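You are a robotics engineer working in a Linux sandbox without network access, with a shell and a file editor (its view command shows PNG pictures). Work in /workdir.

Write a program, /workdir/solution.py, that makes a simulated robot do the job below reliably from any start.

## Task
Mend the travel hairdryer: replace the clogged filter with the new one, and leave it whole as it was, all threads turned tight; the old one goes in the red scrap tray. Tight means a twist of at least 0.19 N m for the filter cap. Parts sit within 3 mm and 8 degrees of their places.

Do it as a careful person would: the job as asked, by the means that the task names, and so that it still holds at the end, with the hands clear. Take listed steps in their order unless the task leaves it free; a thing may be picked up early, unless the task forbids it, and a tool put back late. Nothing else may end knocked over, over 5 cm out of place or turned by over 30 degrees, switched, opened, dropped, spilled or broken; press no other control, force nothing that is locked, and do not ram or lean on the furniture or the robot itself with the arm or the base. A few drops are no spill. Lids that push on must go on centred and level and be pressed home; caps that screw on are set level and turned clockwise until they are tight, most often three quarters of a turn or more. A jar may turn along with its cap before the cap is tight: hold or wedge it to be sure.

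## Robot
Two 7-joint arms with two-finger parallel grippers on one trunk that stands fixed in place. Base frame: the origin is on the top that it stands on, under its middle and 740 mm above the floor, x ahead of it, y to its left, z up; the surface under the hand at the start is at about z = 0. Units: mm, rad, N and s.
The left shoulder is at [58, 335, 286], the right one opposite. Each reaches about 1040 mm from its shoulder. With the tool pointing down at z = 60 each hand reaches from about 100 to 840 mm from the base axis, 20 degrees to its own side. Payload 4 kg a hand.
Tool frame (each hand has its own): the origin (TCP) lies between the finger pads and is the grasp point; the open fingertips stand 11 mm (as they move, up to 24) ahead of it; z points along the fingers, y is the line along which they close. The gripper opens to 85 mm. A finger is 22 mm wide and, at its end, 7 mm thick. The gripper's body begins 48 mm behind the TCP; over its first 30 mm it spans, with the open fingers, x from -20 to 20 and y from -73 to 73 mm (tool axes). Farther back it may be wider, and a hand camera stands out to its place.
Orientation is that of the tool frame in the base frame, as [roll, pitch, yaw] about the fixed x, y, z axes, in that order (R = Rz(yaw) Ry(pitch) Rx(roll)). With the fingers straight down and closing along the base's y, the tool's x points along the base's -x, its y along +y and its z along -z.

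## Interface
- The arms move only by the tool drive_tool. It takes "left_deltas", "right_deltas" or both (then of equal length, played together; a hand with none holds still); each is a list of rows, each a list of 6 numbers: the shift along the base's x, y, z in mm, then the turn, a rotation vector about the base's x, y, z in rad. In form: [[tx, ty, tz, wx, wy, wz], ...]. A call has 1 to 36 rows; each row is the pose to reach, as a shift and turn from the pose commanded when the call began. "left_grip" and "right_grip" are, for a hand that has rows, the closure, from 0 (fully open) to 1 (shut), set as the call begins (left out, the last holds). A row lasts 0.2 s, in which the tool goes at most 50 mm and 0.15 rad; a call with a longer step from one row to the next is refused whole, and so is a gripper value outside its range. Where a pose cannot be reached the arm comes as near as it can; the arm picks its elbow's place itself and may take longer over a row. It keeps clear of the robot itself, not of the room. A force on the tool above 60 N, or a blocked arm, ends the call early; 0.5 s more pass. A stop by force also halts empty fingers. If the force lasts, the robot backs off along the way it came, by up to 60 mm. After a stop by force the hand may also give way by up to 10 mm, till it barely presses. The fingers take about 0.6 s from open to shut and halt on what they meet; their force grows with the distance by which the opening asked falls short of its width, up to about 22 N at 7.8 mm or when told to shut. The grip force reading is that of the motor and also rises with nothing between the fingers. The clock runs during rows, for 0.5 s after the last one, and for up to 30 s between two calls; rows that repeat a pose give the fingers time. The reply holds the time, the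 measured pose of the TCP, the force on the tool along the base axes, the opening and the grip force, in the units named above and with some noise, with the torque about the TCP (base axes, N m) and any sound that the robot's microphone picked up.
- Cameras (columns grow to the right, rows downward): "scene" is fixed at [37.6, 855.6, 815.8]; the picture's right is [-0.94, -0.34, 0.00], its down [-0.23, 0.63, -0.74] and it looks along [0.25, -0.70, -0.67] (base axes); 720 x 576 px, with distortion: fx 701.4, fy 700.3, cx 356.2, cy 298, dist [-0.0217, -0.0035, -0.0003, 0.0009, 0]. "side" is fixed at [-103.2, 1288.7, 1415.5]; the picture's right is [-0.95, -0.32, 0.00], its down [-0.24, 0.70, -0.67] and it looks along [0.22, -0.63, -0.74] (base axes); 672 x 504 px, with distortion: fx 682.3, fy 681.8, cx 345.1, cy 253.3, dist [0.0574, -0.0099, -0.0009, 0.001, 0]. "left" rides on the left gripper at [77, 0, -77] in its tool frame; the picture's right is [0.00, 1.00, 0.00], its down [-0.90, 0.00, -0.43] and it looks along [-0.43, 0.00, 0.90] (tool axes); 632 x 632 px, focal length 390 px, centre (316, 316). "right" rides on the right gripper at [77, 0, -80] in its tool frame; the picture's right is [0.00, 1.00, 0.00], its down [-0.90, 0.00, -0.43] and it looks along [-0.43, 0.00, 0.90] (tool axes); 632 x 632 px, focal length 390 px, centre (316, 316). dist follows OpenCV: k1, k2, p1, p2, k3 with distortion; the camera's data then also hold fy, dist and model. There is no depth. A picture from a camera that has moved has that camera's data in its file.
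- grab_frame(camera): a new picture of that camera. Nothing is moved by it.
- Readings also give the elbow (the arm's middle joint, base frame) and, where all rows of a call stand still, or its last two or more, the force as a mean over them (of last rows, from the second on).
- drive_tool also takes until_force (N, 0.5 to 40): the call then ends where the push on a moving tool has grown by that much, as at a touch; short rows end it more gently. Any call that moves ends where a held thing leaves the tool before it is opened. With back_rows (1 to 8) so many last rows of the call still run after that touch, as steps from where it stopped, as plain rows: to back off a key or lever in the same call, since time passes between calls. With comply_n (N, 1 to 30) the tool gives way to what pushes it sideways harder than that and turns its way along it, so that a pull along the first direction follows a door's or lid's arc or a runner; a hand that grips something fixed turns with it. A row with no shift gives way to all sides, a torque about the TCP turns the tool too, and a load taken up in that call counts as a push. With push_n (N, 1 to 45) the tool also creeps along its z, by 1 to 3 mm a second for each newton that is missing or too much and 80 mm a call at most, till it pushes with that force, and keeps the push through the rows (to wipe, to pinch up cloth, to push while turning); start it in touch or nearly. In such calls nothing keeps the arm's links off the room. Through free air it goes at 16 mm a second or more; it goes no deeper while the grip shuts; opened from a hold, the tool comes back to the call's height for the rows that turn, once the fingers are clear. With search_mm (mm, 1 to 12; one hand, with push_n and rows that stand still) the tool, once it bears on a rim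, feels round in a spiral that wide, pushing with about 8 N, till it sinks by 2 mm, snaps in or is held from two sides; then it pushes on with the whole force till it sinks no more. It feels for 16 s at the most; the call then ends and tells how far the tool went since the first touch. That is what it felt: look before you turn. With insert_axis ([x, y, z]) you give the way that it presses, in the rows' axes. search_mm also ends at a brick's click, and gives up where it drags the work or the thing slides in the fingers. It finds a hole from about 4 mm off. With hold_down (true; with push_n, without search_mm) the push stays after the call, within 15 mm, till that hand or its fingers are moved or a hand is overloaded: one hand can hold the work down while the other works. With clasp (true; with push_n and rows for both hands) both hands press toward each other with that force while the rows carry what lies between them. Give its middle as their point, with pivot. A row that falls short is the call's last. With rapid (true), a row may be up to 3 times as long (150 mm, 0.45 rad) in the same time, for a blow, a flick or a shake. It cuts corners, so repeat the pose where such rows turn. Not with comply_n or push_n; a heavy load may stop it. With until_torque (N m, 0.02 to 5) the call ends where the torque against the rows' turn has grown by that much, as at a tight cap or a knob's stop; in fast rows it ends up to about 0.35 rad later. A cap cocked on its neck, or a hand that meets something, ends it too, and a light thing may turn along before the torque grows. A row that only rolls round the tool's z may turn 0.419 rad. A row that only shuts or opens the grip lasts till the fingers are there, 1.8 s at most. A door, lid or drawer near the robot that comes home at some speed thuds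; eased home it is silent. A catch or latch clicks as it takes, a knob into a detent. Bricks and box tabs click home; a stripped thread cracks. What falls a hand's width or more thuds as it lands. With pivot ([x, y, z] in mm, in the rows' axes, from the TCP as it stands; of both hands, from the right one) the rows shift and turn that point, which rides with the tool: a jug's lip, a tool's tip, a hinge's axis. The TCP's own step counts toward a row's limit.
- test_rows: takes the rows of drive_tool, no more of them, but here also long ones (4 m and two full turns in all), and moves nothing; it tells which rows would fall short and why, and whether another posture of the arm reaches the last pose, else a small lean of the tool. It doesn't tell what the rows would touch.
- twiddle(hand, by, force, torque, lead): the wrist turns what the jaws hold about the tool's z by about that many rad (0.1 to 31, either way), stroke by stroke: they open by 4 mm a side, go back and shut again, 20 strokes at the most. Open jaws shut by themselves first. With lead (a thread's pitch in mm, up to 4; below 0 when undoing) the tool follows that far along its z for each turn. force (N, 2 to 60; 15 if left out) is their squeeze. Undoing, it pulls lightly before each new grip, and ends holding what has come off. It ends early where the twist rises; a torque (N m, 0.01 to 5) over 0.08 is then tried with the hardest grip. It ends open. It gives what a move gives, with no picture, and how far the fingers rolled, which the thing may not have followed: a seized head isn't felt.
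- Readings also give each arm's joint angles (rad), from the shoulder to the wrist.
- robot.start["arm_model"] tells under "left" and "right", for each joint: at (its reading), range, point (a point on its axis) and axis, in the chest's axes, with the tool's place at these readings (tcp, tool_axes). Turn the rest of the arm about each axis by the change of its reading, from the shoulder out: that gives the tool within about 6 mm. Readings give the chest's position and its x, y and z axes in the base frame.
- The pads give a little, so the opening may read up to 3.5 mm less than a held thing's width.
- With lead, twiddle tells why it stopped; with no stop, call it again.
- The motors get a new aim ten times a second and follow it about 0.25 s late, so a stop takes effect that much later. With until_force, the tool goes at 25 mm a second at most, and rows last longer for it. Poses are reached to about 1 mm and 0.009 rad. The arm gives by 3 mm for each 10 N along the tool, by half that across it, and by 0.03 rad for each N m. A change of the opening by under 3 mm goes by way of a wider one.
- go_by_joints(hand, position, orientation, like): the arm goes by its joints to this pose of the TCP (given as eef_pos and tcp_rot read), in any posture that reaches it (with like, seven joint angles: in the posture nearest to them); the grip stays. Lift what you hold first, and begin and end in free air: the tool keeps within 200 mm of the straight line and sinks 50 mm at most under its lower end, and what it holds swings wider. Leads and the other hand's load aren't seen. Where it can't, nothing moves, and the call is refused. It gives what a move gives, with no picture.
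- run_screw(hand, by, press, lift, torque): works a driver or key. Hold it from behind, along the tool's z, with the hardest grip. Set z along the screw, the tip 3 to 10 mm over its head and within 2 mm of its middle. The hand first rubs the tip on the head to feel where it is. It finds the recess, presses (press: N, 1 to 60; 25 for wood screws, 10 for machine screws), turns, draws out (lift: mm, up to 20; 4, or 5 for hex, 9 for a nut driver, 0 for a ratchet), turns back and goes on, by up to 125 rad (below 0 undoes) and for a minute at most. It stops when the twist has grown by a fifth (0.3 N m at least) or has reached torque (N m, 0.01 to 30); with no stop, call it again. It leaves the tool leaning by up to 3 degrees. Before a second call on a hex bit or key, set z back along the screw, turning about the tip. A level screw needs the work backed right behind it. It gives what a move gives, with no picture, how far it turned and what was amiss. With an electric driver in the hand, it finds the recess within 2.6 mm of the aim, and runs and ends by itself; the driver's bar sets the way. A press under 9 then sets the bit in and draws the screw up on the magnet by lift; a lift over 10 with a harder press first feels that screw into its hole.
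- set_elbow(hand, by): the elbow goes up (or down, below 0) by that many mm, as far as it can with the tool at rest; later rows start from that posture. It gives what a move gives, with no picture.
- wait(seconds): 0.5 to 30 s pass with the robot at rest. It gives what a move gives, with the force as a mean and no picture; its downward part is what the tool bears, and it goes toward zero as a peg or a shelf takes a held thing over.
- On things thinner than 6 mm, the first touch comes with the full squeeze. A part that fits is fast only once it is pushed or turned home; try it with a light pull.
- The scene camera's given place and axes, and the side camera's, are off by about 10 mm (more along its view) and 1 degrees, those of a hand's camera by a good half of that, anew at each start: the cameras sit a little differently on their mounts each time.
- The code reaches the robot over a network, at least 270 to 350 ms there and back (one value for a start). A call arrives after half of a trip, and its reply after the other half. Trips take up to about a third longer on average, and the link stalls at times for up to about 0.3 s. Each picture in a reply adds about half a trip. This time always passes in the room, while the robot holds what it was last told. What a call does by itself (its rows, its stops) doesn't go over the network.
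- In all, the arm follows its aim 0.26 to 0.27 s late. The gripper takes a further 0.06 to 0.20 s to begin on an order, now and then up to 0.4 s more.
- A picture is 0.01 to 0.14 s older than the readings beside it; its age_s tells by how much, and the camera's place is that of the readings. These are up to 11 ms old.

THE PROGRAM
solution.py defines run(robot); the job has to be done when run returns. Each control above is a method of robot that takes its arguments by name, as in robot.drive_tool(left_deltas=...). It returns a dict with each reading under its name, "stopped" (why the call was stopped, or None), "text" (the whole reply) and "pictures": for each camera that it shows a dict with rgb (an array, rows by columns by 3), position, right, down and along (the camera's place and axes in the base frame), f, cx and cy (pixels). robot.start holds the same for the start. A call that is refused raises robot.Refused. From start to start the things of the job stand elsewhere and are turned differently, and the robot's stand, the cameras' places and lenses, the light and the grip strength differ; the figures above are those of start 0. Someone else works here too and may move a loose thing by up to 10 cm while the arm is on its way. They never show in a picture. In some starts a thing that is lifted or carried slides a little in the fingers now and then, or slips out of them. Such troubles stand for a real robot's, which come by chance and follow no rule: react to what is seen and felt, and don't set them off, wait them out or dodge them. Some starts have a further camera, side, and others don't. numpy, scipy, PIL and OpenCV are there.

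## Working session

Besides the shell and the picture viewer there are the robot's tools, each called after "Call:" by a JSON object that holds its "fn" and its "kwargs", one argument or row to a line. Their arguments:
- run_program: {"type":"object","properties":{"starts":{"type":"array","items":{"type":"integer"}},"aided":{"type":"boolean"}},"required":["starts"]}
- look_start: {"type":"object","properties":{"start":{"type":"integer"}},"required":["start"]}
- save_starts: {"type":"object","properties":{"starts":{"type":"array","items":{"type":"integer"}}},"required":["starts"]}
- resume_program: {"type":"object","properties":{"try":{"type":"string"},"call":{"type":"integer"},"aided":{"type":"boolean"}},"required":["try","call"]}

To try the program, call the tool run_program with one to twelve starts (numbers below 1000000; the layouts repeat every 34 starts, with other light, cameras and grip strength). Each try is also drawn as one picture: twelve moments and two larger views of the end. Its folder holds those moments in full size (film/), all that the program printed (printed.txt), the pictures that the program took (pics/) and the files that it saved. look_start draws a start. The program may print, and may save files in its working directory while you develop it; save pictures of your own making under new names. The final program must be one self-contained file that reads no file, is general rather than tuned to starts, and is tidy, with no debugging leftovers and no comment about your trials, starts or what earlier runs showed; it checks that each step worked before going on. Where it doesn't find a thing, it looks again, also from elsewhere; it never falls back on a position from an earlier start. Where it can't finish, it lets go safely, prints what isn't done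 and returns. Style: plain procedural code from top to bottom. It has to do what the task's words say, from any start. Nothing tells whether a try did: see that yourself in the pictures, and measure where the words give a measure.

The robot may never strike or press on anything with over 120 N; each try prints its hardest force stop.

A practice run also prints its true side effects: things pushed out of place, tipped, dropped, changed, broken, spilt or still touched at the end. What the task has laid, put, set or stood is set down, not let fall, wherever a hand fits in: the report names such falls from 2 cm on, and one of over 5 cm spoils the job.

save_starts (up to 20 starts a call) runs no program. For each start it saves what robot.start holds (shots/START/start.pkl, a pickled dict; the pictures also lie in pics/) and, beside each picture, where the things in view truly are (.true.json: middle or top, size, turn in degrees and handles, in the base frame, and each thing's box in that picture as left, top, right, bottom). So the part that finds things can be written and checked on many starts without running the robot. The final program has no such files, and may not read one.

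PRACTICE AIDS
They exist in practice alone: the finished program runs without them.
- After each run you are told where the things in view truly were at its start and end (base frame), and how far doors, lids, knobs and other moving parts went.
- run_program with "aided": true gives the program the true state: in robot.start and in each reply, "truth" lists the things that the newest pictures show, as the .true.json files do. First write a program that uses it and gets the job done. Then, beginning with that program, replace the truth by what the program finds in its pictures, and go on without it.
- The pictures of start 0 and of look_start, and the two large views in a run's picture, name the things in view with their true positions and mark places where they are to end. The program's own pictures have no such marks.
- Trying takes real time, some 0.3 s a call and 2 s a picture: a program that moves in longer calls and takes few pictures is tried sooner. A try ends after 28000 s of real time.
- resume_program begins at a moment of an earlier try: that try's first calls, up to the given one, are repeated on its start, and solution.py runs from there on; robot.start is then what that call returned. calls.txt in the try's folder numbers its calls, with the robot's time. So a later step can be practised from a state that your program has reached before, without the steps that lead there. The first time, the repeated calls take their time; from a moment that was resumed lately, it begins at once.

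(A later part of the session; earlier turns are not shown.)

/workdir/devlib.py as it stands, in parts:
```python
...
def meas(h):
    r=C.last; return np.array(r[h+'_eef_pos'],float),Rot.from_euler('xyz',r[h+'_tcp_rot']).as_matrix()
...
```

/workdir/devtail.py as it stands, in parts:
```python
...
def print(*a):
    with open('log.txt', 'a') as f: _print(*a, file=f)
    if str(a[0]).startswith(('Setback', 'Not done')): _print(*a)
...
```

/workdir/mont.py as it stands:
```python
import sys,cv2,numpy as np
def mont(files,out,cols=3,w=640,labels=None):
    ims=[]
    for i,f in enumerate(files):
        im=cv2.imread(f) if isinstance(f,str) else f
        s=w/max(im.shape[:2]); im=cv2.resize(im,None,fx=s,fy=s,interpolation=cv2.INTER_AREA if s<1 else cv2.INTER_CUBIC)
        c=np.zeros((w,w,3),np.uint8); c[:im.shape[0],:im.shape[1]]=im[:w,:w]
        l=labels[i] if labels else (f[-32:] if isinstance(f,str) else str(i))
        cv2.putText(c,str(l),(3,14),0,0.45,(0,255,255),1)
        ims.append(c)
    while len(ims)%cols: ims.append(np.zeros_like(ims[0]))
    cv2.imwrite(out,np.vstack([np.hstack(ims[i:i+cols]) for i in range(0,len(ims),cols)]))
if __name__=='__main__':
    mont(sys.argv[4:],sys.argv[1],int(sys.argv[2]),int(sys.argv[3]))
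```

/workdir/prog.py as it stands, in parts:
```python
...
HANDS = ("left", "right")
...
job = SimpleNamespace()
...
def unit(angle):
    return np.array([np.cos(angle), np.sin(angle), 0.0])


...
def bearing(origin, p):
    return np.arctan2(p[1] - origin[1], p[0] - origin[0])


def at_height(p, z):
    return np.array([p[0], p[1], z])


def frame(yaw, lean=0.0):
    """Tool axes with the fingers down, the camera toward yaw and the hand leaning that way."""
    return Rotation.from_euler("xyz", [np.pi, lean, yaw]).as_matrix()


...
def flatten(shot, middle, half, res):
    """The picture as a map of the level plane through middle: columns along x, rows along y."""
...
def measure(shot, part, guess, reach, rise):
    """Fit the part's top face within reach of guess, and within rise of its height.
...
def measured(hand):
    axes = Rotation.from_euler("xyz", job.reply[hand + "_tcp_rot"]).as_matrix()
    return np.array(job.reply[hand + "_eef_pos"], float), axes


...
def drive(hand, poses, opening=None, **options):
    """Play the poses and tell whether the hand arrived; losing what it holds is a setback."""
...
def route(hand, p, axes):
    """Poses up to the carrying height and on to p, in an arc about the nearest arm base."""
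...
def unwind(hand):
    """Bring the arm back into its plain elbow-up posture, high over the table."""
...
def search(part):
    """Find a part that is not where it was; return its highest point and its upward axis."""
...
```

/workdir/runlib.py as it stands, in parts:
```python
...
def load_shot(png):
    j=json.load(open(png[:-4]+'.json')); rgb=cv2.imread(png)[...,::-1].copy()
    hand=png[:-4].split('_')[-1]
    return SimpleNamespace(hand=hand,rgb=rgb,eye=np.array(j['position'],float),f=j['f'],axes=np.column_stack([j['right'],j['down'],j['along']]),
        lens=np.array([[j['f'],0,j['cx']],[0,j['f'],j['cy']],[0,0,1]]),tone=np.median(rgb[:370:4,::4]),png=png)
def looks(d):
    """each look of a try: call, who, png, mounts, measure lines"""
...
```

```bash
cd /workdir && cat > tl.py <<'E'
import sys,re
# turn-over view of a log
d=sys.argv[1]; a=int(sys.argv[2]) if len(sys.argv)>2 else 0; n=int(sys.argv[3]) if len(sys.argv)>3 else 60
call=0; out=[]; truth=None; on=False
for l in open(d+'/log.txt'):
    l=l.rstrip(); m=re.match(r'#(\d+)',l)
    if m: call=int(m.group(1))
    if l.startswith('DROP'): on=True
    if not on or call<a: continue
    if l.startswith('    TRUTH'): truth=l; continue
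    if l.startswith('    lying'):
        if truth: out.append(re.sub(r"\.0|'| filter|filter ",'',truth)); truth=None; out.append('   ')
        if float(l.split()[-1])>0.25: out[-1]+=l[9:]+' |'
    elif re.match('Setback|DROP',l) or re.search('touch<|set_opening<take|go_by|heard|out of reach',l):
        out.append(re.sub(r' q\[[^]]*\]|<insist|<run| drive|the force on the tool.*','',l)[:150])
print('\n'.join(out[:n]))
E
python tl.py runs/019_start1 0 62; echo; python tl.py runs/019_start19 0 44
```

```text
DROP new filter
#63 191s set_e raise_elbow<hover<turn_over r p[159.0, 216.0, 220.2] r[0.42, -2.54] w59.8  ['right hand out of reach, approached as far as the arm can:
#69 199s touch<take<turn_over r p[158.9, 216.1, 24.8] r[0.42, -2.54] w59.8
#70 201s set_opening<take<turn_over r p[159.4, 215.9, 25.3] r[0.42, -2.54] w38.3
#76 218s touch<set_down<set_aside r p[322.1, 60.5, 30.7] r[-1.02, 1.51] w37.7 stopped in row 20 (right hand): 
    TRUTH [(new, [322, 69, 19], -3, 90), (cap, [293, 174, 16], -85, 0), (clogged, [173, 101, 15], -42, 0)]
    [427. 211.  19.] 97.0 0.35 | [322.  70.  19.] 88.0 1.41 | [139. 281.  19.] 92.0 0.26 | [184. 321.  19.] 87.0 0.27 | [234. 291.  19.] 25.0 0.29 |
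#88 247s set_e raise_elbow<hover<turn_over r p[322.0, 76.1, 220.6] r[0.42, 1.52] w60.4  ['right hand out of reach, approached as far as the arm can: r
#96 258s touch<take<turn_over r p[323.2, 75.9, 32.9] r[0.42, 1.52] w60.4
#97 260s set_opening<take<turn_over r p[323.2, 75.8, 32.9] r[0.42, 1.52] w37.9
#103 276s touch<set_down<set_aside r p[321.2, 61.5, 21.7] r[-1.01, 1.53] w37.3 stopped in row 21 (right hand): 
Setback: the new filter had tumbled
#111 291s set_e raise_elbow<hover<pick_up r p[323.2, 73.5, 220.2] r[0.0, 1.25] w56.4  ['right hand out of reach, approached as far as the arm can: row
#118 299s touch<take<pick_up r p[322.5, 75.9, 29.5] r[0.0, 1.25] w56.4
#119 302s set_opening<take<pick_up r p[322.5, 76.1, 30.0] r[0.0, 1.25] w38.2
#129 318s touch<lower_on_neck<fit_new_filter r p[208.8, 306.4, 174.2] r[0.0, 0.76] w38.2 stopped in row 11 (right hand): 
DROP cap
#144 338s touch<take<turn_over r p[298.0, 176.2, 28.6] r[0.42, 0.35] w79.2
#145 341s set_opening<take<turn_over r p[298.1, 176.2, 28.9] r[0.41, 0.34] w56.4
#150 355s set_e raise_elbow<hover<set_aside r p[294.0, 159.7, 219.2] r[-1.01, 1.66] w56.4  ['right hand out of reach, approached as far as the arm can
#152 362s touch<set_down<set_aside r p[294.0, 160.4, 37.7] r[-1.02, 1.66] w56.4 stopped in row 21 (right hand): 
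    TRUTH [(new, [203, 303, 149], -77, 180), (cap, [292, 170, 29], 5, 90), (clogged, [173, 101, 15], -42, 0)]
    [305. 171.  28.] 94.0 0.97 | [347. 351.  28.] -0.0 0.39 | [92. 23. 28.] 87.0 0.26 | [ 37. 234.  28.] 78.0 0.33 |
#164 392s set_e raise_elbow<hover<turn_over r p[306.4, 166.3, 220.3] r[-0.27, 1.64] w79.3  ['right hand out of reach, approached as far as the arm can
#169 400s touch<take<turn_over r p[306.9, 166.6, 43.4] r[-0.27, 1.64] w79.3
#170 402s set_opening<take<turn_over r p[306.4, 167.5, 43.4] r[-0.27, 1.64] w57.1
#176 415s touch<set_down<set_aside r p[292.6, 168.2, 48.3] r[-0.28, 1.4] w56.6 stopped in row 18 (right hand): 
Setback: the cap had tumbled
    TRUTH [(new, [203, 303, 149], -77, 180), (cap, [300, 174, 29], -10, 90), (clogged, [173, 101, 15], -42, 0)]
    [311. 174.  28.] 87.0 0.95 | [194. 292.  28.] 69.0 0.32 | [358. 336.  28.] 99.0 0.3 | [92. 23. 28.] 88.0 0.36 | [181.  92.  28.] 6.0 0.76 |
#190 447s set_e raise_elbow<hover<turn_over r p[310.2, 167.6, 220.1] r[-0.28, 1.38] w79.5  ['right hand out of reach, approached as far as the arm can
#198 458s touch<take<turn_over r p[309.8, 169.2, 42.6] r[-0.28, 1.38] w79.5
#199 460s set_opening<take<turn_over r p[309.7, 169.3, 42.6] r[-0.28, 1.38] w57.4
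#205 472s touch<set_down<set_aside r p[293.3, 166.3, 42.4] r[-0.28, 1.41] w57.4 stopped in row 20 (right hand): 
Setback: the cap had tumbled
    TRUTH [(new, [203, 303, 149], -77, 180), (cap, [291, 169, 29], -10, 90), (clogged, [173, 101, 15], -42, 0)]
    [300. 170.  28.] 86.0 0.94 | [195. 292.  28.] 69.0 0.33 | [358. 334.  28.] 102.0 0.3 | [92. 23. 28.] 85.0 0.36 | [-41. -82.  28.] 99.0 0.27 |
#219 504s set_e raise_elbow<hover<turn_over r p[299.4, 166.3, 219.5] r[-0.28, 1.39] w78.6  ['right hand out of reach, approached as far as the arm can
#224 512s touch<take<turn_over r p[298.4, 166.4, 42.6] r[-0.27, 1.39] w78.6
#225 514s set_opening<take<turn_over r p[298.5, 166.6, 42.9] r[-0.28, 1.39] w56.9
Setback: the cap has left the fingers
#238 538s set_e raise_elbow<hover<pick_up r p[297.1, 141.0, 218.8] r[0.0, 1.37] w75.2  ['right hand out of reach, approached as far as the arm can: ro
Setback: the cap lies upside down
#247 552s set_e raise_elbow<hover<turn_over r p[287.5, 138.5, 218.0] r[0.42, 2.68] w79.0  ['right hand out of reach, approached as far as the arm can:
#255 562s touch<take<turn_over r p[288.2, 140.1, 28.0] r[0.42, 2.68] w79.0
#256 564s set_opening<take<turn_over r p[288.1, 140.1, 28.2] r[0.42, 2.68] w56.3
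#261 575s set_e raise_elbow<hover<set_aside r p[293.2, 159.8, 218.7] r[-1.01, 1.66] w56.3  ['right hand out of reach, approached as far as the arm can
#263 582s touch<set_down<set_aside r p[295.0, 160.5, 38.6] r[-1.01, 1.66] w56.3 stopped in row 20 (right hand): 
Setback: the cap had tumbled
    TRUTH [(new, [203, 303, 149], -77, 180), (cap, [296, 167, 29], -174, 90), (clogged, [173, 101, 15], -42, 0)]
    [307. 168.  28.] 97.0 1.04 | [346. 351.  28.] 1.0 0.39 | [92. 24. 28.] 89.0 0.27 | [-50. 301.  28.] 76.0 0.26 |
#277 614s set_e raise_elbow<hover<turn_over r p[305.9, 166.1, 221.2] r[-0.14, 1.63] w79.6  ['right hand out of reach, approached as far as the arm can
#282 622s touch<take<turn_over r p[307.3, 166.4, 43.6] r[-0.14, 1.63] w79.6
#283 624s set_opening<take<turn_over r p[307.2, 167.1, 44.4] r[-0.14, 1.63] w56.7
#289 637s touch<set_down<set_aside r p[293.4, 170.5, 44.2] r[-0.14, 2.19] w56.3 stopped in row 20 (right hand): 
Setback: the cap had tumbled
    TRUTH [(new, [203, 303, 149], -77, 180), (cap, [303, 176, 29], -145, 90), (clogged, [173, 101, 15], -42, 0)]
    [303. 176.  28.] 125.0 1.52 | [91. 24. 28.] 92.0 0.4 | [368. 333.  28.] 16.0 0.36 | [303. 176.  28.] 125.0 1.52 | [186.  93.  28.] 75.0 0.68 |
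#304 671s set_e raise_elbow<hover<turn_over r p[305.4, 171.7, 220.1] r[-0.28, 2.19] w79.2  ['right hand out of reach, approached as far as the arm can
#312 682s touch<take<turn_over r p[305.3, 173.2, 43.1] r[-0.28, 2.19] w79.2
#313 684s set_opening<take<turn_over r p[305.5, 173.3, 43.3] r[-0.28, 2.19] w55.9
#319 698s touch<set_down<set_aside r p[292.3, 168.2, 43.3] r[-0.28, 1.42] w55.9 stopped in row 20 (right hand): 

DROP new filter
#66 189s touch<take<turn_over l p[354.0, 477.4, 46.2] r[0.39, 0.21] w59.8 stopped in row 4 (left hand): 
Setback: the fingers did not get down around the new filter
#84 215s touch<take<pick_up l p[347.4, 477.4, 30.1] r[0.02, 1.26] w55.9
#85 218s set_opening<take<pick_up l p[347.5, 477.5, 30.3] r[0.02, 1.26] w38.0
#97 235s touch<lower_on_neck<fit_new_filter l p[153.1, 552.3, 173.0] r[0.02, 1.18] w37.7 stopped in row 7 (left hand): 
DROP cap
#105 247s set_e raise_elbow<hover<turn_over l p[-0.5, 577.7, 220.4] r[0.42, 1.8] w79.3  ['left hand out of reach, approached as far as the arm can: ro
#113 258s touch<take<turn_over l p[1.2, 578.8, 30.7] r[0.42, 1.8] w79.3
#114 260s set_opening<take<turn_over l p[1.1, 578.9, 30.9] r[0.42, 1.8] w56.7
#120 277s touch<set_down<set_aside l p[308.4, 401.8, 39.3] r[-1.01, 1.9] w56.7 stopped in row 20 (left hand): 
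    TRUTH [(new, [153, 552, 149], 79, 0), (cap, [318, 416, 29], -161, 90), (clogged, [201, 360, 15], -52, 0)]
    [327. 419.  28.] 106.0 0.93 | [ 31. 336.  28.] 70.0 0.32 |
#140 323s touch<take<turn_over l p[325.8, 417.4, 43.0] r[-0.0, -1.25] w79.0
#141 325s set_opening<take<turn_over l p[325.9, 417.5, 43.1] r[-0.0, -1.25] w56.4
#146 337s set_e raise_elbow<hover<set_aside l p[303.3, 412.2, 219.3] r[0.0, 0.32] w56.4  ['left hand out of reach, approached as far as the arm can: r
#148 344s touch<set_down<set_aside l p[302.9, 410.6, 42.8] r[-0.0, 0.33] w56.4 stopped in row 20 (left hand): 
Setback: the cap had tumbled
    TRUTH [(new, [153, 552, 149], 79, 0), (cap, [304, 407, 29], -71, 90), (clogged, [201, 360, 15], -52, 0)]
    [317. 413.  28.] 25.0 0.6 | [439. 472.  28.] -1.0 0.65 | [218. 356.  28.] 23.0 0.6 | [149. 542.  28.] 58.0 0.42 | [435. 269.  28.] 167.0 0.3 |
#169 384s touch<take<turn_over l p[439.5, 472.3, 80.7] r[-0.0, 0.1] w79.4 stopped in row 2 (left hand): 
Setback: the fingers did not get down around the cap
    TRUTH [(new, [153, 552, 149], 79, 0), (cap, [304, 407, 29], -71, 90), (clogged, [201, 360, 15], -52, 0)]
    [317. 411.  28.] 15.0 0.68 | [448. 279.  28.] 171.0 0.41 | [469. 460.  28.] 87.0 0.48 | [255. 575.  28.] 91.0 0.51 |
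#187 418s touch<take<turn_over l p[316.2, 410.6, 44.0] r[0.01, 0.31] w79.2
#188 420s set_opening<take<turn_over l p[316.4, 410.6, 44.0] r[0.0, 0.31] w55.8
#194 434s touch<set_down<set_aside l p[304.0, 412.8, 44.7] r[0.01, 0.32] w55.8 stopped in row 19 (left hand): 
Setback: the cap had tumbled
    TRUTH [(new, [153, 552, 149], 79, 0), (cap, [292, 409, 29], -71, 90), (clogged, [201, 360, 15], -52, 0)]
    [305. 415.  28.] 26.0 0.6 | [452. 473.  28.] -0.0 0.57 | [203. 361.  28.] 109.0 0.54 |
#215 473s touch<take<turn_over l p[304.3, 415.6, 43.7] r[0.0, 0.34] w79.4
#216 475s set_opening<take<turn_over l p[304.5, 415.5, 43.8] r[0.0, 0.34] w55.7
#222 488s touch<set_down<set_aside l p[302.4, 412.0, 43.6] r[0.0, 0.33] w55.7 stopped in row 20 (left hand): 
Setback: the cap had tumbled
    TRUTH [(new, [153, 552, 149], 79, 0), (cap, [291, 406, 29], -71, 90), (clogged, [201, 360, 15], -52, 0)]
    [452. 473.  28.] -1.0 0.59 | [304. 411.  28.] 26.0 0.63 | [150. 541.  28.] 58.0 0.4 | [208. 348.  28.] 171.0 0.61 |
#241 525s touch<take<turn_over l p[303.2, 410.8, 43.1] r[-0.0, 0.32] w79.1
#242 527s set_opening<take<turn_over l p[303.2, 410.7, 43.0] r[-0.0, 0.32] w56.2
#248 540s touch<set_down<set_aside l p[304.3, 413.3, 46.5] r[-0.0, 0.32] w56.2 stopped in row 19 (left hand): 
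Setback: the cap had tumbled
    TRUTH [(new, [153, 552, 149], 79, 0), (cap, [294, 409, 29], -71, 90), (clogged, [201, 360, 15], -52, 0)]
    [307. 414.  28.] 25.0 0.61 | [452. 473.  28.] -1.0 0.58 | [203. 361.  28.] 107.0 0.58 | [150. 541.  28.] 61.0 0.41 |
#269 580s touch<take<turn_over l p[307.0, 414.8, 43.9] r[0.0, 0.34] w79.4
#270 582s set_opening<take<turn_over l p[306.9, 414.7, 43.8] r[0.0, 0.34] w56.0
```

```bash
cd /workdir && sed -n '/^DROP/,$p' runs/019_start6/log.txt | grep -v "home_in\|rise<\|TRUTH\|set_opening<insist" | sed -E 's/ q\[[^]]*\]|<insist|<run| drive|the force on the tool.*//g' | cut -c1-170 | awk '/ test /{t++; if(t>2) next} {print}' | sed -n '1,8p;28,110p'
```

```text
DROP new filter
#63 184s hover<turn_over<_tumble l p[337.2, 430.0, 219.7] r[0.42, 0.34] w60.1  
#64 186s turn_over<_tumble<fit_new_filter l p[336.6, 429.9, 84.2] r[0.43, 0.35] w60.1  
#67 191s touch<take<turn_over l p[336.8, 430.2, 27.5] r[0.42, 0.35] w60.1 stopped in row 7 (left hand): 
#68 193s set_opening<take<turn_over l p[337.4, 430.3, 28.1] r[0.42, 0.35] w38.4  
#69 194s take<turn_over<_tumble l p[337.5, 430.2, 53.2] r[0.42, 0.34] w38.4  
#71 test (row 18: the arm would meet the robot's body; short by 25.0 mm and 0.0 rad; another posture of the arm reaches
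#73 203s hover<set_aside<turn_over l p[316.2, 202.0, 220.0] r[-1.01, 0.88] w38.4  
#93 248s set_opening<take<turn_over l p[336.9, 207.6, 32.3] r[0.42, 0.87] w40.0  
#94 250s take<turn_over<pick_up l p[336.5, 207.4, 57.7] r[0.42, 0.87] w40.0  
#96 test (row 10: joint 1 at its end (1 is at the shoulder); short by 2.0 mm and 0.105 rad; another posture of the arm 
Setback: it found no way there; nothing moved
#107 264s hover<set_aside<bring_over_neck l p[316.3, 203.7, 219.5] r[-1.01, 0.88] w39.5  
#108 266s set_e raise_elbow<hover<set_aside l p[316.5, 203.5, 219.6] r[-1.01, 0.88] w39.5  ['left hand out of reach, approached as far as the arm can: row 1']
#109 268s set_down<set_aside<bring_over_neck l p[317.4, 204.0, 57.6] r[-1.01, 0.88] w39.5  
#110 273s touch<set_down<set_aside l p[315.9, 202.9, 22.0] r[-1.01, 0.88] w39.5 stopped in row 20 (left hand): 
#111 275s set_opening<release<set_down l p[315.9, 202.9, 22.0] r[-1.01, 0.88] w52.0  
#112 276s release<set_down<set_aside l p[316.3, 203.2, 62.2] r[-1.01, 0.88] w52.0  
Setback: the new filter has to be taken again from straight above
#117 286s hover<pick_up<bring_over_neck l p[324.8, 213.5, 219.4] r[0.0, -0.41] w56.0  
#118 288s set_e raise_elbow<hover<pick_up l p[324.6, 213.7, 219.6] r[0.0, -0.41] w56.0  ['left hand out of reach, approached as far as the arm can: row 1']
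#119 look left look<confirm<pick_up
    new filter: level[325.6 215.8  22. ] top[324.7 216.2  18.8] score 1.60 tilt 0.3 tone 1.64 contrast 1.02
#120 290s pick_up<bring_over_neck<fit_new_filter l p[325.4, 216.4, 68.5] r[0.0, -0.41] w56.0  
#121 look left look<confirm<pick_up
    new filter: level[325.6 215.5  22. ] top[324.6 215.9  20.5] score 1.34 tilt 0.1 tone 1.84 contrast 0.99
#128 298s touch<take<pick_up l p[326.1, 215.4, 29.5] r[0.0, -0.41] w56.0  
#129 300s set_opening<take<pick_up l p[326.1, 215.4, 29.7] r[0.0, -0.41] w37.8  
#130 302s take<pick_up<bring_over_neck l p[327.0, 215.8, 54.8] r[0.0, -0.41] w37.8  
#132 308s travel<bring_over_neck<fit_new_filter l p[147.9, 539.3, 260.5] r[-0.0, 1.17] w37.8  
#133 311s set_e raise_elbow<travel<bring_over_neck l p[148.4, 539.8, 260.5] r[-0.0, 1.17] w37.8  ['left hand out of reach, approached as far as the arm can: row 1']
#134 look left look<bring_over_neck<fit_new_filter
    new filter: level[147.1 532.9 248. ] top[147.1 533.  248.1] score 1.07 tilt 0.3 tone 1.14 contrast 1.95
#136 317s hover<set_aside<top_in_hand l p[324.1, 212.7, 219.3] r[0.0, -0.42] w37.8  
#137 319s set_down<set_aside<top_in_hand l p[323.6, 213.6, 65.2] r[0.0, -0.41] w37.8  
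#138 324s touch<set_down<set_aside l p[324.8, 213.4, 29.8] r[0.0, -0.41] w37.8 stopped in row 20 (left hand): 
#139 326s set_opening<release<set_down l p[324.8, 213.4, 29.8] r[0.0, -0.41] w52.2  
#140 327s release<set_down<set_aside l p[324.5, 213.3, 70.0] r[0.0, -0.41] w52.2  
Setback: the new filter has shifted in the fingers
#145 334s hover<pick_up<bring_over_neck l p[323.6, 212.2, 220.0] r[0.0, -0.42] w56.3  
#146 look left look<confirm<pick_up
    new filter: level[324.7 214.1  22. ] top[324.  214.4  19.5] score 1.56 tilt 1.4 tone 1.53 contrast 1.00
#147 336s pick_up<bring_over_neck<fit_new_filter l p[324.4, 213.5, 68.6] r[0.0, -0.42] w56.3  
#148 look left look<confirm<pick_up
    new filter: level[324.8 213.6  22. ] top[323.7 214.1  20.2] score 1.41 tilt 0.1 tone 1.62 contrast 0.98
#152 342s touch<take<pick_up l p[325.2, 213.2, 29.4] r[-0.0, -0.42] w56.3  
#153 344s set_opening<take<pick_up l p[325.2, 213.3, 29.4] r[-0.0, -0.42] w37.5  
#154 346s take<pick_up<bring_over_neck l p[325.6, 213.9, 53.5] r[-0.0, -0.42] w37.5  
#156 352s travel<bring_over_neck<fit_new_filter l p[147.8, 539.1, 258.9] r[-0.0, 1.17] w37.5  
#157 look left look<bring_over_neck<fit_new_filter
    new filter: level[145.6 531.9 246.4] top[145.5 531.7 246.2] score 1.10 tilt 0.9 tone 1.14 contrast 1.90
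#159 358s hover<set_aside<top_in_hand l p[322.1, 212.4, 219.0] r[0.0, -0.42] w37.5  
#160 360s set_down<set_aside<top_in_hand l p[322.7, 212.7, 64.5] r[0.0, -0.42] w37.5  
#161 365s touch<set_down<set_aside l p[323.4, 213.5, 29.5] r[0.0, -0.42] w37.5 stopped in row 20 (left hand): 
#162 367s set_opening<release<set_down l p[323.4, 213.5, 29.5] r[0.0, -0.42] w52.1  
#163 368s release<set_down<set_aside l p[323.7, 213.0, 69.5] r[-0.0, -0.42] w52.1  
Setback: the new filter has shifted in the fingers
#168 376s hover<pick_up<bring_over_neck l p[323.8, 211.7, 220.3] r[-0.0, -0.42] w56.3  
#169 look left look<confirm<pick_up
    new filter: level[322.6 214.4  22. ] top[322.2 214.6  20.7] score 1.60 tilt 0.5 tone 1.54 contrast 1.01
#170 378s pick_up<bring_over_neck<fit_new_filter l p[322.4, 214.4, 70.0] r[0.0, -0.42] w56.3  
#171 look left look<confirm<pick_up
    new filter: level[323.  213.9  22. ] top[322.  214.4  20.3] score 1.41 tilt 0.1 tone 1.65 contrast 0.98
#178 386s touch<take<pick_up l p[322.5, 214.0, 29.1] r[-0.0, -0.42] w56.3  
#179 388s set_opening<take<pick_up l p[322.7, 214.0, 29.4] r[-0.0, -0.42] w37.3  
#180 390s take<pick_up<bring_over_neck l p[322.4, 214.1, 54.2] r[-0.0, -0.42] w37.3  
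#182 396s travel<bring_over_neck<fit_new_filter l p[147.4, 538.0, 259.4] r[-0.01, 1.17] w37.3  
#183 look left look<bring_over_neck<fit_new_filter
    new filter: level[146.2 532.2 246.9] top[146.2 532.3 247. ] score 1.08 tilt 0.1 tone 1.13 contrast 1.98
    empty well: level[154.3 551.4 137.2] top[154.2 551.3 136.9] score 1.79 tilt 0.9 tone 0.51 contrast 1.10
#184 398s bring_over_neck<fit_new_filter<fit_new_filter l p[155.2, 556.0, 200.4] r[-0.01, 1.17] w37.3  
#185 look left look<bring_over_neck<fit_new_filter
    new filter: level[153.7 550.1 187.9] top[153.8 550.4 188.2] score 1.14 tilt 0.2 tone 1.13 contrast 1.93
#192 407s touch<lower_on_neck<fit_new_filter l p[155.6, 557.4, 173.3] r[-0.01, 1.17] w37.3 stopped in row 7 (left hand): 
#193 409s set_opening<release<fit_new_filter l p[155.6, 557.3, 173.3] r[-0.01, 1.17] w52.4  
#194 410s release<fit_new_filter<fit_new_filter l p[155.1, 556.9, 213.5] r[-0.01, 1.17] w52.4  
#196 413s travel<seen_on_dryer<check_seated l p[153.9, 551.2, 219.8] r[0.0, 1.18] w85.3  
#197 look left look<seen_on_dryer<check_seated
    new filter: level[159.2 561.7 165. ] top[161.3 566.4 174.7] score 0.98 tilt 0.8 tone 1.51 contrast 2.84
    empty well: level[160.6 556.7 137.2] top[162.7 562.2 149.8] score 0.32 tilt 1.3 tone 0.74 contrast 2.31
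Setback: the new filter does not sit right
#200 418s travel<pick_up<bring_over_neck l p[161.2, 566.4, 219.7] r[0.0, 1.18] w56.5  
#201 look left look<confirm<pick_up
    new filter: level[160.7 564.7 174.7] top[161.1 565.5 176.2] score 1.22 tilt 9.1 tone 1.90 contrast 2.06
#202 419s pick_up<bring_over_neck<fit_new_filter l p[161.2, 564.7, 223.7] r[0.0, 1.18] w56.5  
#203 look left look<confirm<pick_up
    new filter: level[163.1 570.1 176.2] top[162.6 568.9 174.1] score 0.92 tilt 3.4 tone 0.91 contrast 1.44
#208 426s touch<take<pick_up l p[162.3, 568.7, 181.9] r[0.0, 1.18] w56.5  
#209 428s set_opening<take<pick_up l p[162.3, 569.1, 182.1] r[0.0, 1.18] w28.5  
Setback: the fingers missed the new filter
#213 look left look<look_around<search
```

```bash
cd /workdir && grep -n -m1 -B22 "found no way" runs/019_start12/log.txt | grep -v "TRUTH" | sed -E 's/<insist|<run| drive|the force on the tool.*//g' | cut -c1-200
```

```text
308-#244 538s set_e raise_elbow<hover<pick_up r p[242.1, 81.5, 220.1] r[0.0, 1.15] w74.7 q[-1.8, -0.4, -2.7, 1.6, 3.0, -1.1, -2.9]  ['right hand out of reach, approached as far as the arm can: row 1']
309-#245 look right look<confirm<pick_up
311-    cap: level[241.9  77.3  17.5] top[243.6  80.8  31.3] score 0.97 tilt 0.2 tone 0.58 contrast 0.83
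312-    cap: level[243.6  80.8  31.5] top[243.6  80.7  30.8] score 0.97 tilt 0.3 tone 0.58 contrast 0.85
313-#246 541s pick_up<bring_over_neck<screw_cap_on r p[243.2, 80.8, 67.6] r[0.01, 1.15] w74.7 q[-1.6, -0.8, -2.4, 1.8, 2.5, -0.9, -2.5]  
314-#247 look right look<confirm<pick_up
316-    cap: level[239.8  72.6  17.5] top[243.9  80.8  31. ] score 1.38 tilt 0.6 tone 0.23 contrast 0.68
317-    cap: level[244.   81.2  31.5] top[243.8  80.8  30.9] score 1.36 tilt 0.6 tone 0.23 contrast 0.68
318-#248 543s home_in<take<pick_up r p[243.7, 81.5, 64.2] r[0.0, 1.15] w74.7 q[-1.6, -0.8, -2.4, 1.8, 2.5, -0.8, -2.5]  
319-#249 544s home_in<take<pick_up r p[244.1, 80.2, 61.4] r[0.01, 1.15] w74.7 q[-1.6, -0.8, -2.4, 1.8, 2.5, -0.8, -2.5]  
320-#250 545s home_in<take<pick_up r p[243.6, 81.7, 60.4] r[0.0, 1.15] w74.7 q[-1.6, -0.8, -2.4, 1.8, 2.5, -0.8, -2.5]  
321-#251 546s home_in<take<pick_up r p[243.6, 81.6, 59.1] r[0.0, 1.15] w74.7 q[-1.6, -0.8, -2.4, 1.8, 2.5, -0.8, -2.5]  
322-#252 547s home_in<take<pick_up r p[244.5, 80.7, 59.2] r[0.0, 1.15] w74.7 q[-1.6, -0.8, -2.4, 1.8, 2.5, -0.8, -2.5]  
323-#253 548s home_in<take<pick_up r p[243.3, 81.0, 57.4] r[0.0, 1.15] w74.7 q[-1.6, -0.8, -2.4, 1.8, 2.5, -0.8, -2.5]  
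324-#254 551s touch<take<pick_up r p[245.4, 82.0, 26.2] r[0.0, 1.15] w74.7 q[-1.6, -0.8, -2.5, 1.8, 2.4, -0.8, -2.4]  
325-#255 553s set_opening<take<pick_up r p[245.3, 81.8, 25.9] r[0.0, 1.15] w56.0 q[-1.6, -0.8, -2.5, 1.8, 2.4, -0.8, -2.4]  
326-#256 555s take<pick_up<bring_over_neck r p[243.1, 83.5, 52.7] r[0.0, 1.15] w56.0 q[-1.6, -0.8, -2.4, 1.8, 2.4, -0.8, -2.5]  
327-#257 557s rise<take<pick_up r p[243.2, 83.1, 221.0] r[0.0, 1.15] w56.0 q[-1.4, -0.6, -2.1, 1.6, 2.6, -1.3, -2.6]  
328-#258 560s travel<bring_over_neck<screw_cap_on r p[218.6, 257.4, 254.6] r[-0.0, 0.83] w56.0 q[-1.5, -1.2, -1.2, 0.8, 1.6, -2.1, -3.1]  ['right hand out of reach, approached as far as the arm can: r
329-#259 562s rise<unwind<travel r p[219.0, 255.9, 265.3] r[-0.0, 0.84] w56.0 q[-1.5, -1.2, -1.2, 0.8, 1.6, -2.1, -3.1]  ['right hand out of reach, approached as far as the arm can: row 1 (row 1: join
330:Setback: it found no way there; nothing moved
```

```bash
cd /workdir && sed -n '/^DROP cap/,/found no way/p' runs/019_start12/log.txt | grep -E "hover<|touch<|go_by|look_around<search<locate r|rise<release" | grep -v "look right" | sed -E 's/<insist|<run| drive|the force on the tool.*|stopped in.*|\[.right hand out of reach, approached as far as the arm can//g' | cut -c1-150; python - <<'E'
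import runlib as R, prog as P, numpy as np, cv2
from mont import mont
ims=[];ls=[]
for d,calls in (('runs/019_start6',(121,134,185,197)),('runs/019_start1',None),('runs/014_start19',None)):
    L=[l for l in R.looks(d) if l.meas and l.meas[0][0]=='new filter' and (calls is None or l.call in calls)]
    for l in L[-4:]:
        P.job.mount=l.mount; sh=R.load_shot(l.png)
        f=P.flatten(sh,l.meas[0][2],28,0.15)
        f=(f-np.percentile(f,2)); f=255*f/np.percentile(f,99.5)
        ims.append(np.uint8(np.clip(f[...,::-1],0,255))); ls.append(f'{d[5:]} {l.call} {l.meas[0][3]}')
mont(ims,'my/under.png',4,340,ls)
E
```

```text
#141 320s hover<turn_over<_tumble r p[245.3, 76.7, 221.1] r[0.41, 1.15] w79.4 q[1.4, 0.7, 0.5, 1.2, -0.2, 1.7, 0.2]  
#145 326s touch<take<turn_over r p[243.9, 78.0, 29.5] r[0.42, 1.15] w79.4 q[1.4, 1.0, 0.4, 1.4, -0.3, 1.3, 0.2]  
#150 337s hover<set_aside<turn_over r p[243.9, 67.8, 221.1] r[-1.02, 1.68] w57.0 q[0.7, 0.4, 0.1, 2.4, -1.8, 0.9, 2.7]  
#152 345s touch<set_down<set_aside r p[244.0, 68.8, 37.7] r[-1.01, 1.68] w57.0 q[1.2, 1.3, 0.8, 2.5, -2.1, 1.9, 3.1] 
#155 350s rise<release<set_down r p[246.4, 67.5, 221.1] r[-1.01, 1.68] w70.7 q[1.4, 0.6, 1.2, 2.5, -1.7, 1.5, 2.6]  
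#158 358s look_around<search<locate r p[243.6, 68.3, 261.3] r[0.0, 0.44] w85.2 q[1.4, 0.4, 0.3, 1.6, -0.1, 1.2, -0.6]  
#160 362s look_around<search<locate r p[243.8, 68.9, 260.3] r[0.0, 1.83] w85.2 q[1.2, 0.4, 0.1, 1.6, -0.0, 1.2, 0.7]  
#163 374s hover<turn_over<pick_up r p[257.8, 86.2, 219.6] r[0.42, 1.64] w79.2 q[1.3, 0.7, 0.1, 1.2, 0.1, 1.6, 0.4]  
#171 385s touch<take<turn_over r p[259.1, 87.0, 42.6] r[0.42, 1.64] w79.2 q[1.3, 0.9, 0.1, 1.4, 0.1, 1.2, 0.4]  
#176 396s hover<set_aside<turn_over r p[243.8, 69.0, 219.7] r[-1.01, 1.67] w56.5 q[0.4, 0.4, -0.3, 2.4, -1.8, 0.8, 2.8]  
#178 403s touch<set_down<set_aside r p[243.6, 68.9, 29.4] r[-1.01, 1.68] w56.5 q[1.2, 1.3, 0.8, 2.5, -2.1, 1.9, 3.1] 
#181 408s rise<release<set_down r p[243.7, 67.9, 220.8] r[-1.01, 1.67] w71.2 q[1.4, 0.6, 1.2, 2.5, -1.7, 1.5, 2.6]  
#185 415s hover<pick_up<bring_over_neck r p[242.6, 83.3, 220.6] r[0.0, 1.15] w75.2 q[1.9, 0.8, 1.4, 1.6, -0.8, 1.4, 0.7]  
#186 419s set_e raise_elbow<hover<pick_up r p[242.4, 83.2, 220.6] r[0.0, 1.15] w75.2 q[1.2, 0.4, 0.0, 1.6, -0.0, 1.1, 0.0]  : row 1']
#193 429s hover<turn_over<pick_up r p[246.7, 89.3, 221.7] r[0.42, 1.15] w79.2 q[1.2, 0.7, 0.0, 1.1, -0.0, 1.7, 0.0]  
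#198 437s touch<take<turn_over r p[244.8, 90.0, 30.0] r[0.42, 1.15] w79.2 q[1.2, 1.0, 0.0, 1.3, -0.0, 1.3, 0.0]  
#203 447s hover<set_aside<turn_over r p[245.0, 69.3, 219.3] r[-1.01, 1.68] w57.0 q[-0.3, 1.0, -1.5, 2.4, -0.7, -0.3, 1.8]  
#204 453s set_e raise_elbow<hover<set_aside r p[244.8, 69.7, 218.9] r[-1.01, 1.68] w57.0 q[-0.1, 0.5, -0.9, 2.4, 1.2, -0.5, -0.2]  : row 1']
#206 460s touch<set_down<set_aside r p[244.0, 70.0, 39.6] r[-1.01, 1.68] w57.0 q[0.3, 1.1, -0.3, 2.4, 0.8, -0.9, 0.6] 
#209 466s rise<release<set_down r p[245.2, 69.9, 219.7] r[-1.0, 1.68] w70.9 q[-0.1, 0.5, -0.9, 2.4, 1.2, -0.5, -0.2]  
#214 477s look_around<search<locate r p[244.7, 70.5, 258.9] r[-0.04, 0.47] w85.3 q[-1.2, -0.8, -1.6, 1.6, 2.4, -1.5, -3.1]  
#216 480s look_around<search<locate r p[244.6, 68.7, 260.9] r[0.0, 1.84] w85.3 q[-1.3, -0.6, -1.9, 1.6, 2.6, -1.4, -1.9]  
#219 490s hover<turn_over<pick_up r p[247.9, 84.4, 220.5] r[0.42, 1.66] w79.5 q[-1.4, -0.9, -2.0, 1.2, 2.6, -1.7, -2.1]  
#220 493s set_e raise_elbow<hover<turn_over r p[248.0, 83.9, 220.9] r[0.42, 1.66] w79.5 q[-1.7, -0.7, -2.6, 1.2, 3.1, -1.6, -2.5]  : row 1']
#228 504s touch<take<turn_over r p[249.7, 84.4, 42.5] r[0.42, 1.66] w79.5 q[-1.5, -1.1, -2.3, 1.4, 2.7, -1.3, -2.3]  
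#233 514s hover<set_aside<turn_over r p[244.0, 67.9, 220.5] r[-1.01, 1.68] w57.0 q[-2.0, -0.4, -2.4, 2.4, 1.5, -1.2, -0.5]  
#234 516s set_e raise_elbow<hover<set_aside r p[243.8, 68.0, 220.5] r[-1.01, 1.68] w57.0 q[-2.5, -0.4, -2.9, 2.4, 1.4, -1.0, -0.4]  : row 1']
#236 523s touch<set_down<set_aside r p[244.1, 67.9, 26.8] r[-1.01, 1.68] w57.0 q[-2.3, -1.1, -2.6, 2.4, 1.1, -1.6, 0.1] 
#239 529s rise<release<set_down r p[244.5, 69.4, 220.5] r[-1.01, 1.68] w70.5 q[-2.1, -0.4, -2.5, 2.4, 1.5, -1.2, -0.5]  
#243 536s hover<pick_up<bring_over_neck r p[241.9, 81.2, 220.1] r[0.0, 1.15] w74.7 q[-1.3, -0.7, -1.9, 1.6, 2.5, -1.3, -2.5]  
#244 538s set_e raise_elbow<hover<pick_up r p[242.1, 81.5, 220.1] r[0.0, 1.15] w74.7 q[-1.8, -0.4, -2.7, 1.6, 3.0, -1.1, -2.9]  : row 1']
#254 551s touch<take<pick_up r p[245.4, 82.0, 26.2] r[0.0, 1.15] w74.7 q[-1.6, -0.8, -2.5, 1.8, 2.4, -0.8, -2.4]  
```

View /workdir/my/under.png

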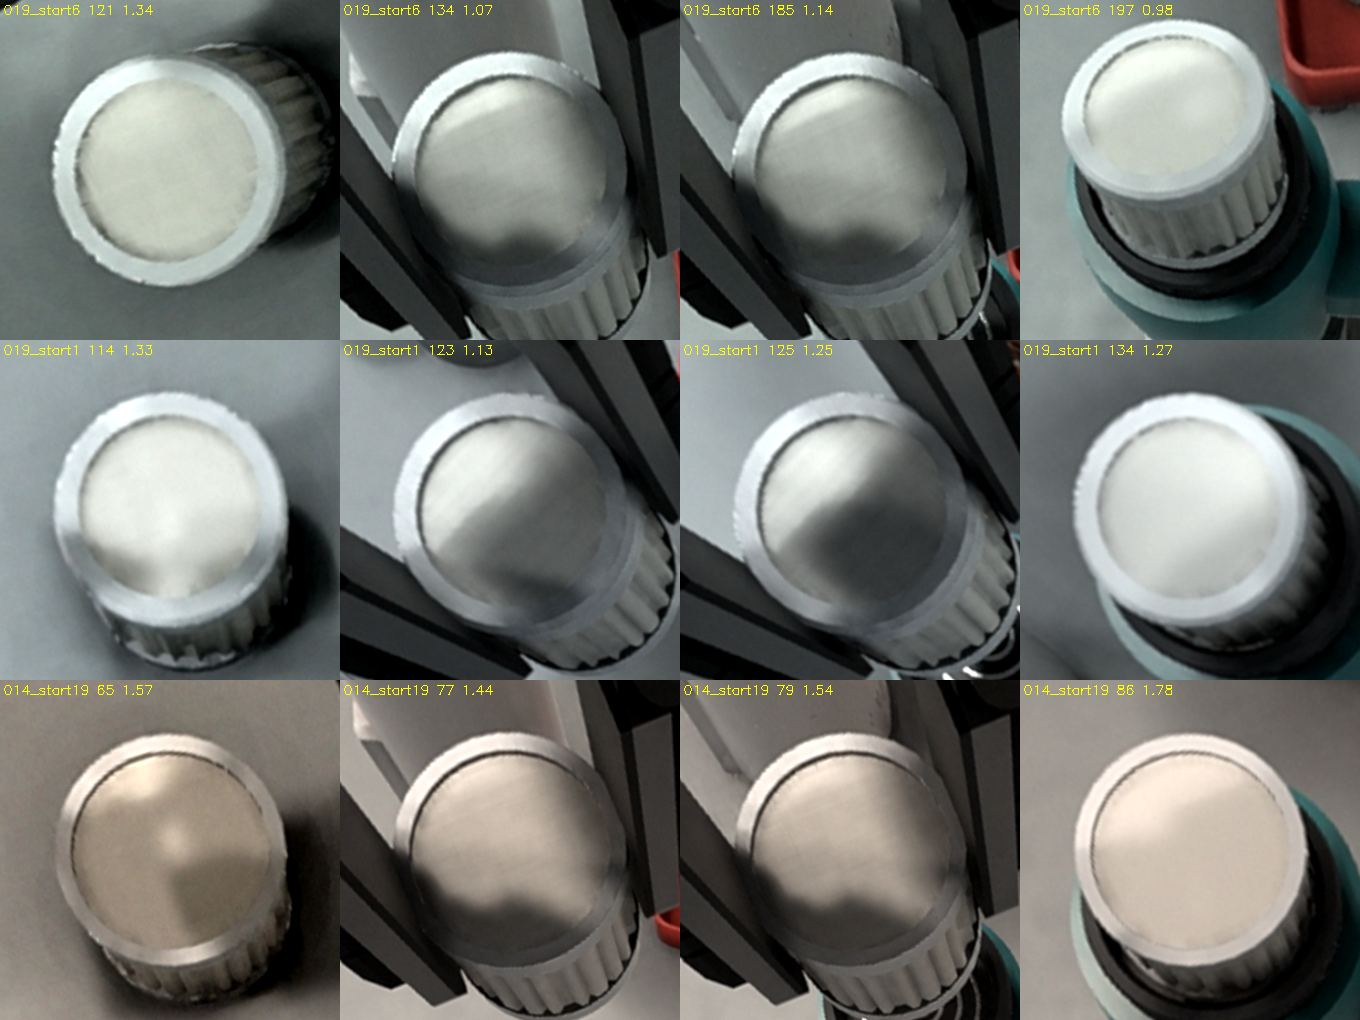

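```bash
cd /workdir && cat > e13.py <<'E'
import glob,sys,numpy as np,copy
from multiprocessing import Pool
import prog as P, runlib as R
def one(d):
    out=[]
    for lk in R.looks(d):
        if not lk.meas or 'confirm' not in lk.who or lk.meas[-1][0]!='new filter': continue
        name,level,top,sc=lk.meas[-1]
        if sc<0.75 or level[2]>100: continue
        P.job.mount=lk.mount; sh=R.load_shot(lk.png)
        a=P.measure(sh,P.NEW,level,12,6); rs=[]
        for inner in (14.4,14.8,15.2):
            U=copy.copy(P.NEW); U.rings=(inner,19.1)
            rs.append(P.measure(sh,U,level,12,6).score/a.score)
        out.append((d[5:],lk.call,np.linalg.norm(a.in_camera),a.score,*rs))
    return out
if __name__=='__main__':
    np.set_printoptions(precision=2,suppress=True)
    res=sum(Pool(2).map(one,sorted(glob.glob('runs/01[347]_*'))),[])
    for near in (True,False):
        g=np.array([r[2:] for r in res if (r[2]<200)==near]); print(len(g)); print(np.percentile(g,[0,5,50,95,100],axis=0))
    for r in sum(map(one,['runs/019_start1','runs/019_start6','runs/019_start12','runs/018_start18']),[]): print(r[:2],np.array(r[2:]))
E
python e13.py
cat > exptail.py <<'E'

def run(robot):
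    start = robot.start
    job.robot, job.reply, job.held = robot, start, None
    job.shoulder = {'left': np.array([60, 330, 286.]), 'right': np.array([60, -330, 286.])}
    job.sense = {'left': -1, 'right': 1}
    job.aim = {hand: measured(hand) for hand in HANDS}
    hand = 'right'
    def show(t): print(t, job.reply[hand + '_eef_pos'], job.reply[hand + '_joint angles'])
    show('start')
    for attempt in range(3):
        try:
            unwind(hand); show('unwound'); break
        except robot.Refused as why:
            show(str(why))
            yaw = bearing(job.shoulder[hand], job.aim[hand][0])
            p = at_height(job.shoulder[hand] + 560 * unit(yaw), 480)
            print(drive(hand, route(hand, p, frame(yaw, [-1.0, -1.3, -1.3][attempt])))); show('leaned')
E
grep -n "sense" runs/019_start12/solution.py | head -3; cat prog.py exptail.py > solution.py; sed -n '209p;258p' runs/019_start12/calls.txt
```

```text
44
[[137.08   1.3    0.7    0.72   0.8 ]
 [138.21   1.52   0.72   0.73   0.82]
 [148.99   1.75   0.83   0.85   0.92]
 [156.41   2.07   0.88   0.91   0.98]
 [157.81   2.16   0.98   0.98   1.03]]
46
[[269.82   1.62   1.02   1.03   1.04]
 [275.02   1.62   1.04   1.04   1.04]
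 [286.44   1.78   1.05   1.05   1.05]
 [295.47   1.85   1.07   1.06   1.05]
 [298.87   1.88   1.07   1.07   1.06]]
('019_start1', 112) [285.03   1.58   1.05   1.04   1.03]
('019_start1', 114) [147.25   1.33   1.23   1.19   1.26]
('019_start6', 119) [287.63   1.6    1.05   1.04   1.03]
('019_start6', 121) [148.34   1.34   1.18   1.22   1.36]
('019_start6', 146) [287.14   1.56   1.05   1.04   1.03]
('019_start6', 148) [148.3    1.41   1.15   1.19   1.31]
('019_start6', 169) [287.34   1.6    1.05   1.04   1.03]
('019_start6', 171) [149.17   1.4    1.16   1.19   1.31]
('019_start12', 111) [282.13   1.69   1.06   1.04   1.03]
('019_start12', 113) [140.47   1.3    1.26   1.27   1.3 ]
('018_start18', 63) [283.75   1.73   1.06   1.05   1.05]
('018_start18', 76) [282.71   1.73   1.06   1.06   1.05]
('018_start18', 78) [144.88   1.66   0.83   0.85   0.93]
('018_start18', 100) [286.07   1.58   1.06   1.04   1.03]
('018_start18', 102) [147.57   1.24   1.17   1.28   1.31]
('018_start18', 110) [283.92   1.6    1.06   1.04   1.03]
('018_start18', 112) [145.04   1.27   1.15   1.29   1.35]
('018_start18', 121) [287.27   1.57   1.06   1.04   1.03]
('018_start18', 123) [146.4    1.26   1.13   1.23   1.3 ]
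('018_start18', 146) [290.08   1.57   1.05   1.04   1.03]
('018_start18', 148) [146.75   1.3    1.21   1.19   1.27]
515:    wrist = job.sense[hand] * job.reply[hand + "_joint angles"][6]
550:                                       like=[float(job.sense[hand] * yaw), 0.0, 0.0, 1.55, 0.0, 1.6, 0.0])
1042:    job.robot, job.reply, job.shoulder, job.sense = robot, start, {}, {}
209 466.2 s drive_tool
258 560.4 s drive_tool
```

Call:
{"fn": "resume_program", "kwargs": {
  "try": "runs/019_start12",
  "call": 258
}}

```text
start 12: the program ran to its end; ended at 548 s after 2 calls; force stops 0; side effects: inlet cap is still touched; picture: runs/020_start12/film.png
truly, at the start (base frame, mm): new filter middle [272.0, 171.0, 11.0], turned -93.0 degrees; filter cap middle [203.0, 303.0, 151.0], turned 0.0 degrees; clogged filter middle [203.0, 303.0, 149.0], turned 0.0 degrees; scrap tray top [141.0, 190.0, 4.0], turned -109.0 degrees; long pin row middle [265.0, -17.0, 14.0], turned -94.0 degrees; long pin row middle [265.0, -62.0, 14.0], turned -90.0 degrees; short pin row middle [265.0, -107.0, 14.0], turned -86.0 degrees; dryer leaflet middle [568.0, 190.0, 133.0], turned -90.0 degrees; long pin row middle [265.0, -152.0, 14.0], turned -94.0 degrees; long pin row middle [182.0, -37.0, 14.0], turned -94.0 degrees; travel dryer middle [268.0, 303.0, 77.0], turned 0.0 degrees; short pin row middle [265.0, -197.0, 14.0], turned -90.0 degrees; brush body middle [182.0, -197.0, 7.0], turned -90.0 degrees; long pin row middle [265.0, -242.0, 14.0], turned -86.0 degrees; hairbrush leaflet middle [581.0, -267.0, 133.0], turned -90.0 degrees; red scrap tray middle [141.0, 190.0, 13.0], turned -109.0 degrees
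truly, at the end (base frame, mm): new filter middle [203.0, 302.0, 149.0], turned 24.0 degrees; filter cap middle [127.0, -14.0, 384.0], turned -171.0 degrees; clogged filter middle [143.0, 190.0, 15.0], turned -65.0 degrees; scrap tray top [141.0, 190.0, 4.0], turned -109.0 degrees; long pin row middle [182.0, -37.0, 14.0], turned -94.0 degrees; long pin row middle [265.0, -17.0, 14.0], turned -94.0 degrees; long pin row middle [265.0, -62.0, 14.0], turned -90.0 degrees; short pin row middle [265.0, -107.0, 14.0], turned -86.0 degrees; brush body middle [182.0, -197.0, 7.0], turned -90.0 degrees; long pin row middle [265.0, -152.0, 14.0], turned -94.0 degrees; red scrap tray middle [141.0, 190.0, 13.0], turned -109.0 degrees
start [191.6, 292.3, 268.3] [1.431, 0.908, 0.316, 0.569, -0.271, 1.714, -0.552]
unwound [126.0, -17.6, 400.3] [1.393, 0.014, 0.035, 1.545, 0.0, 1.587, 0.003]
```

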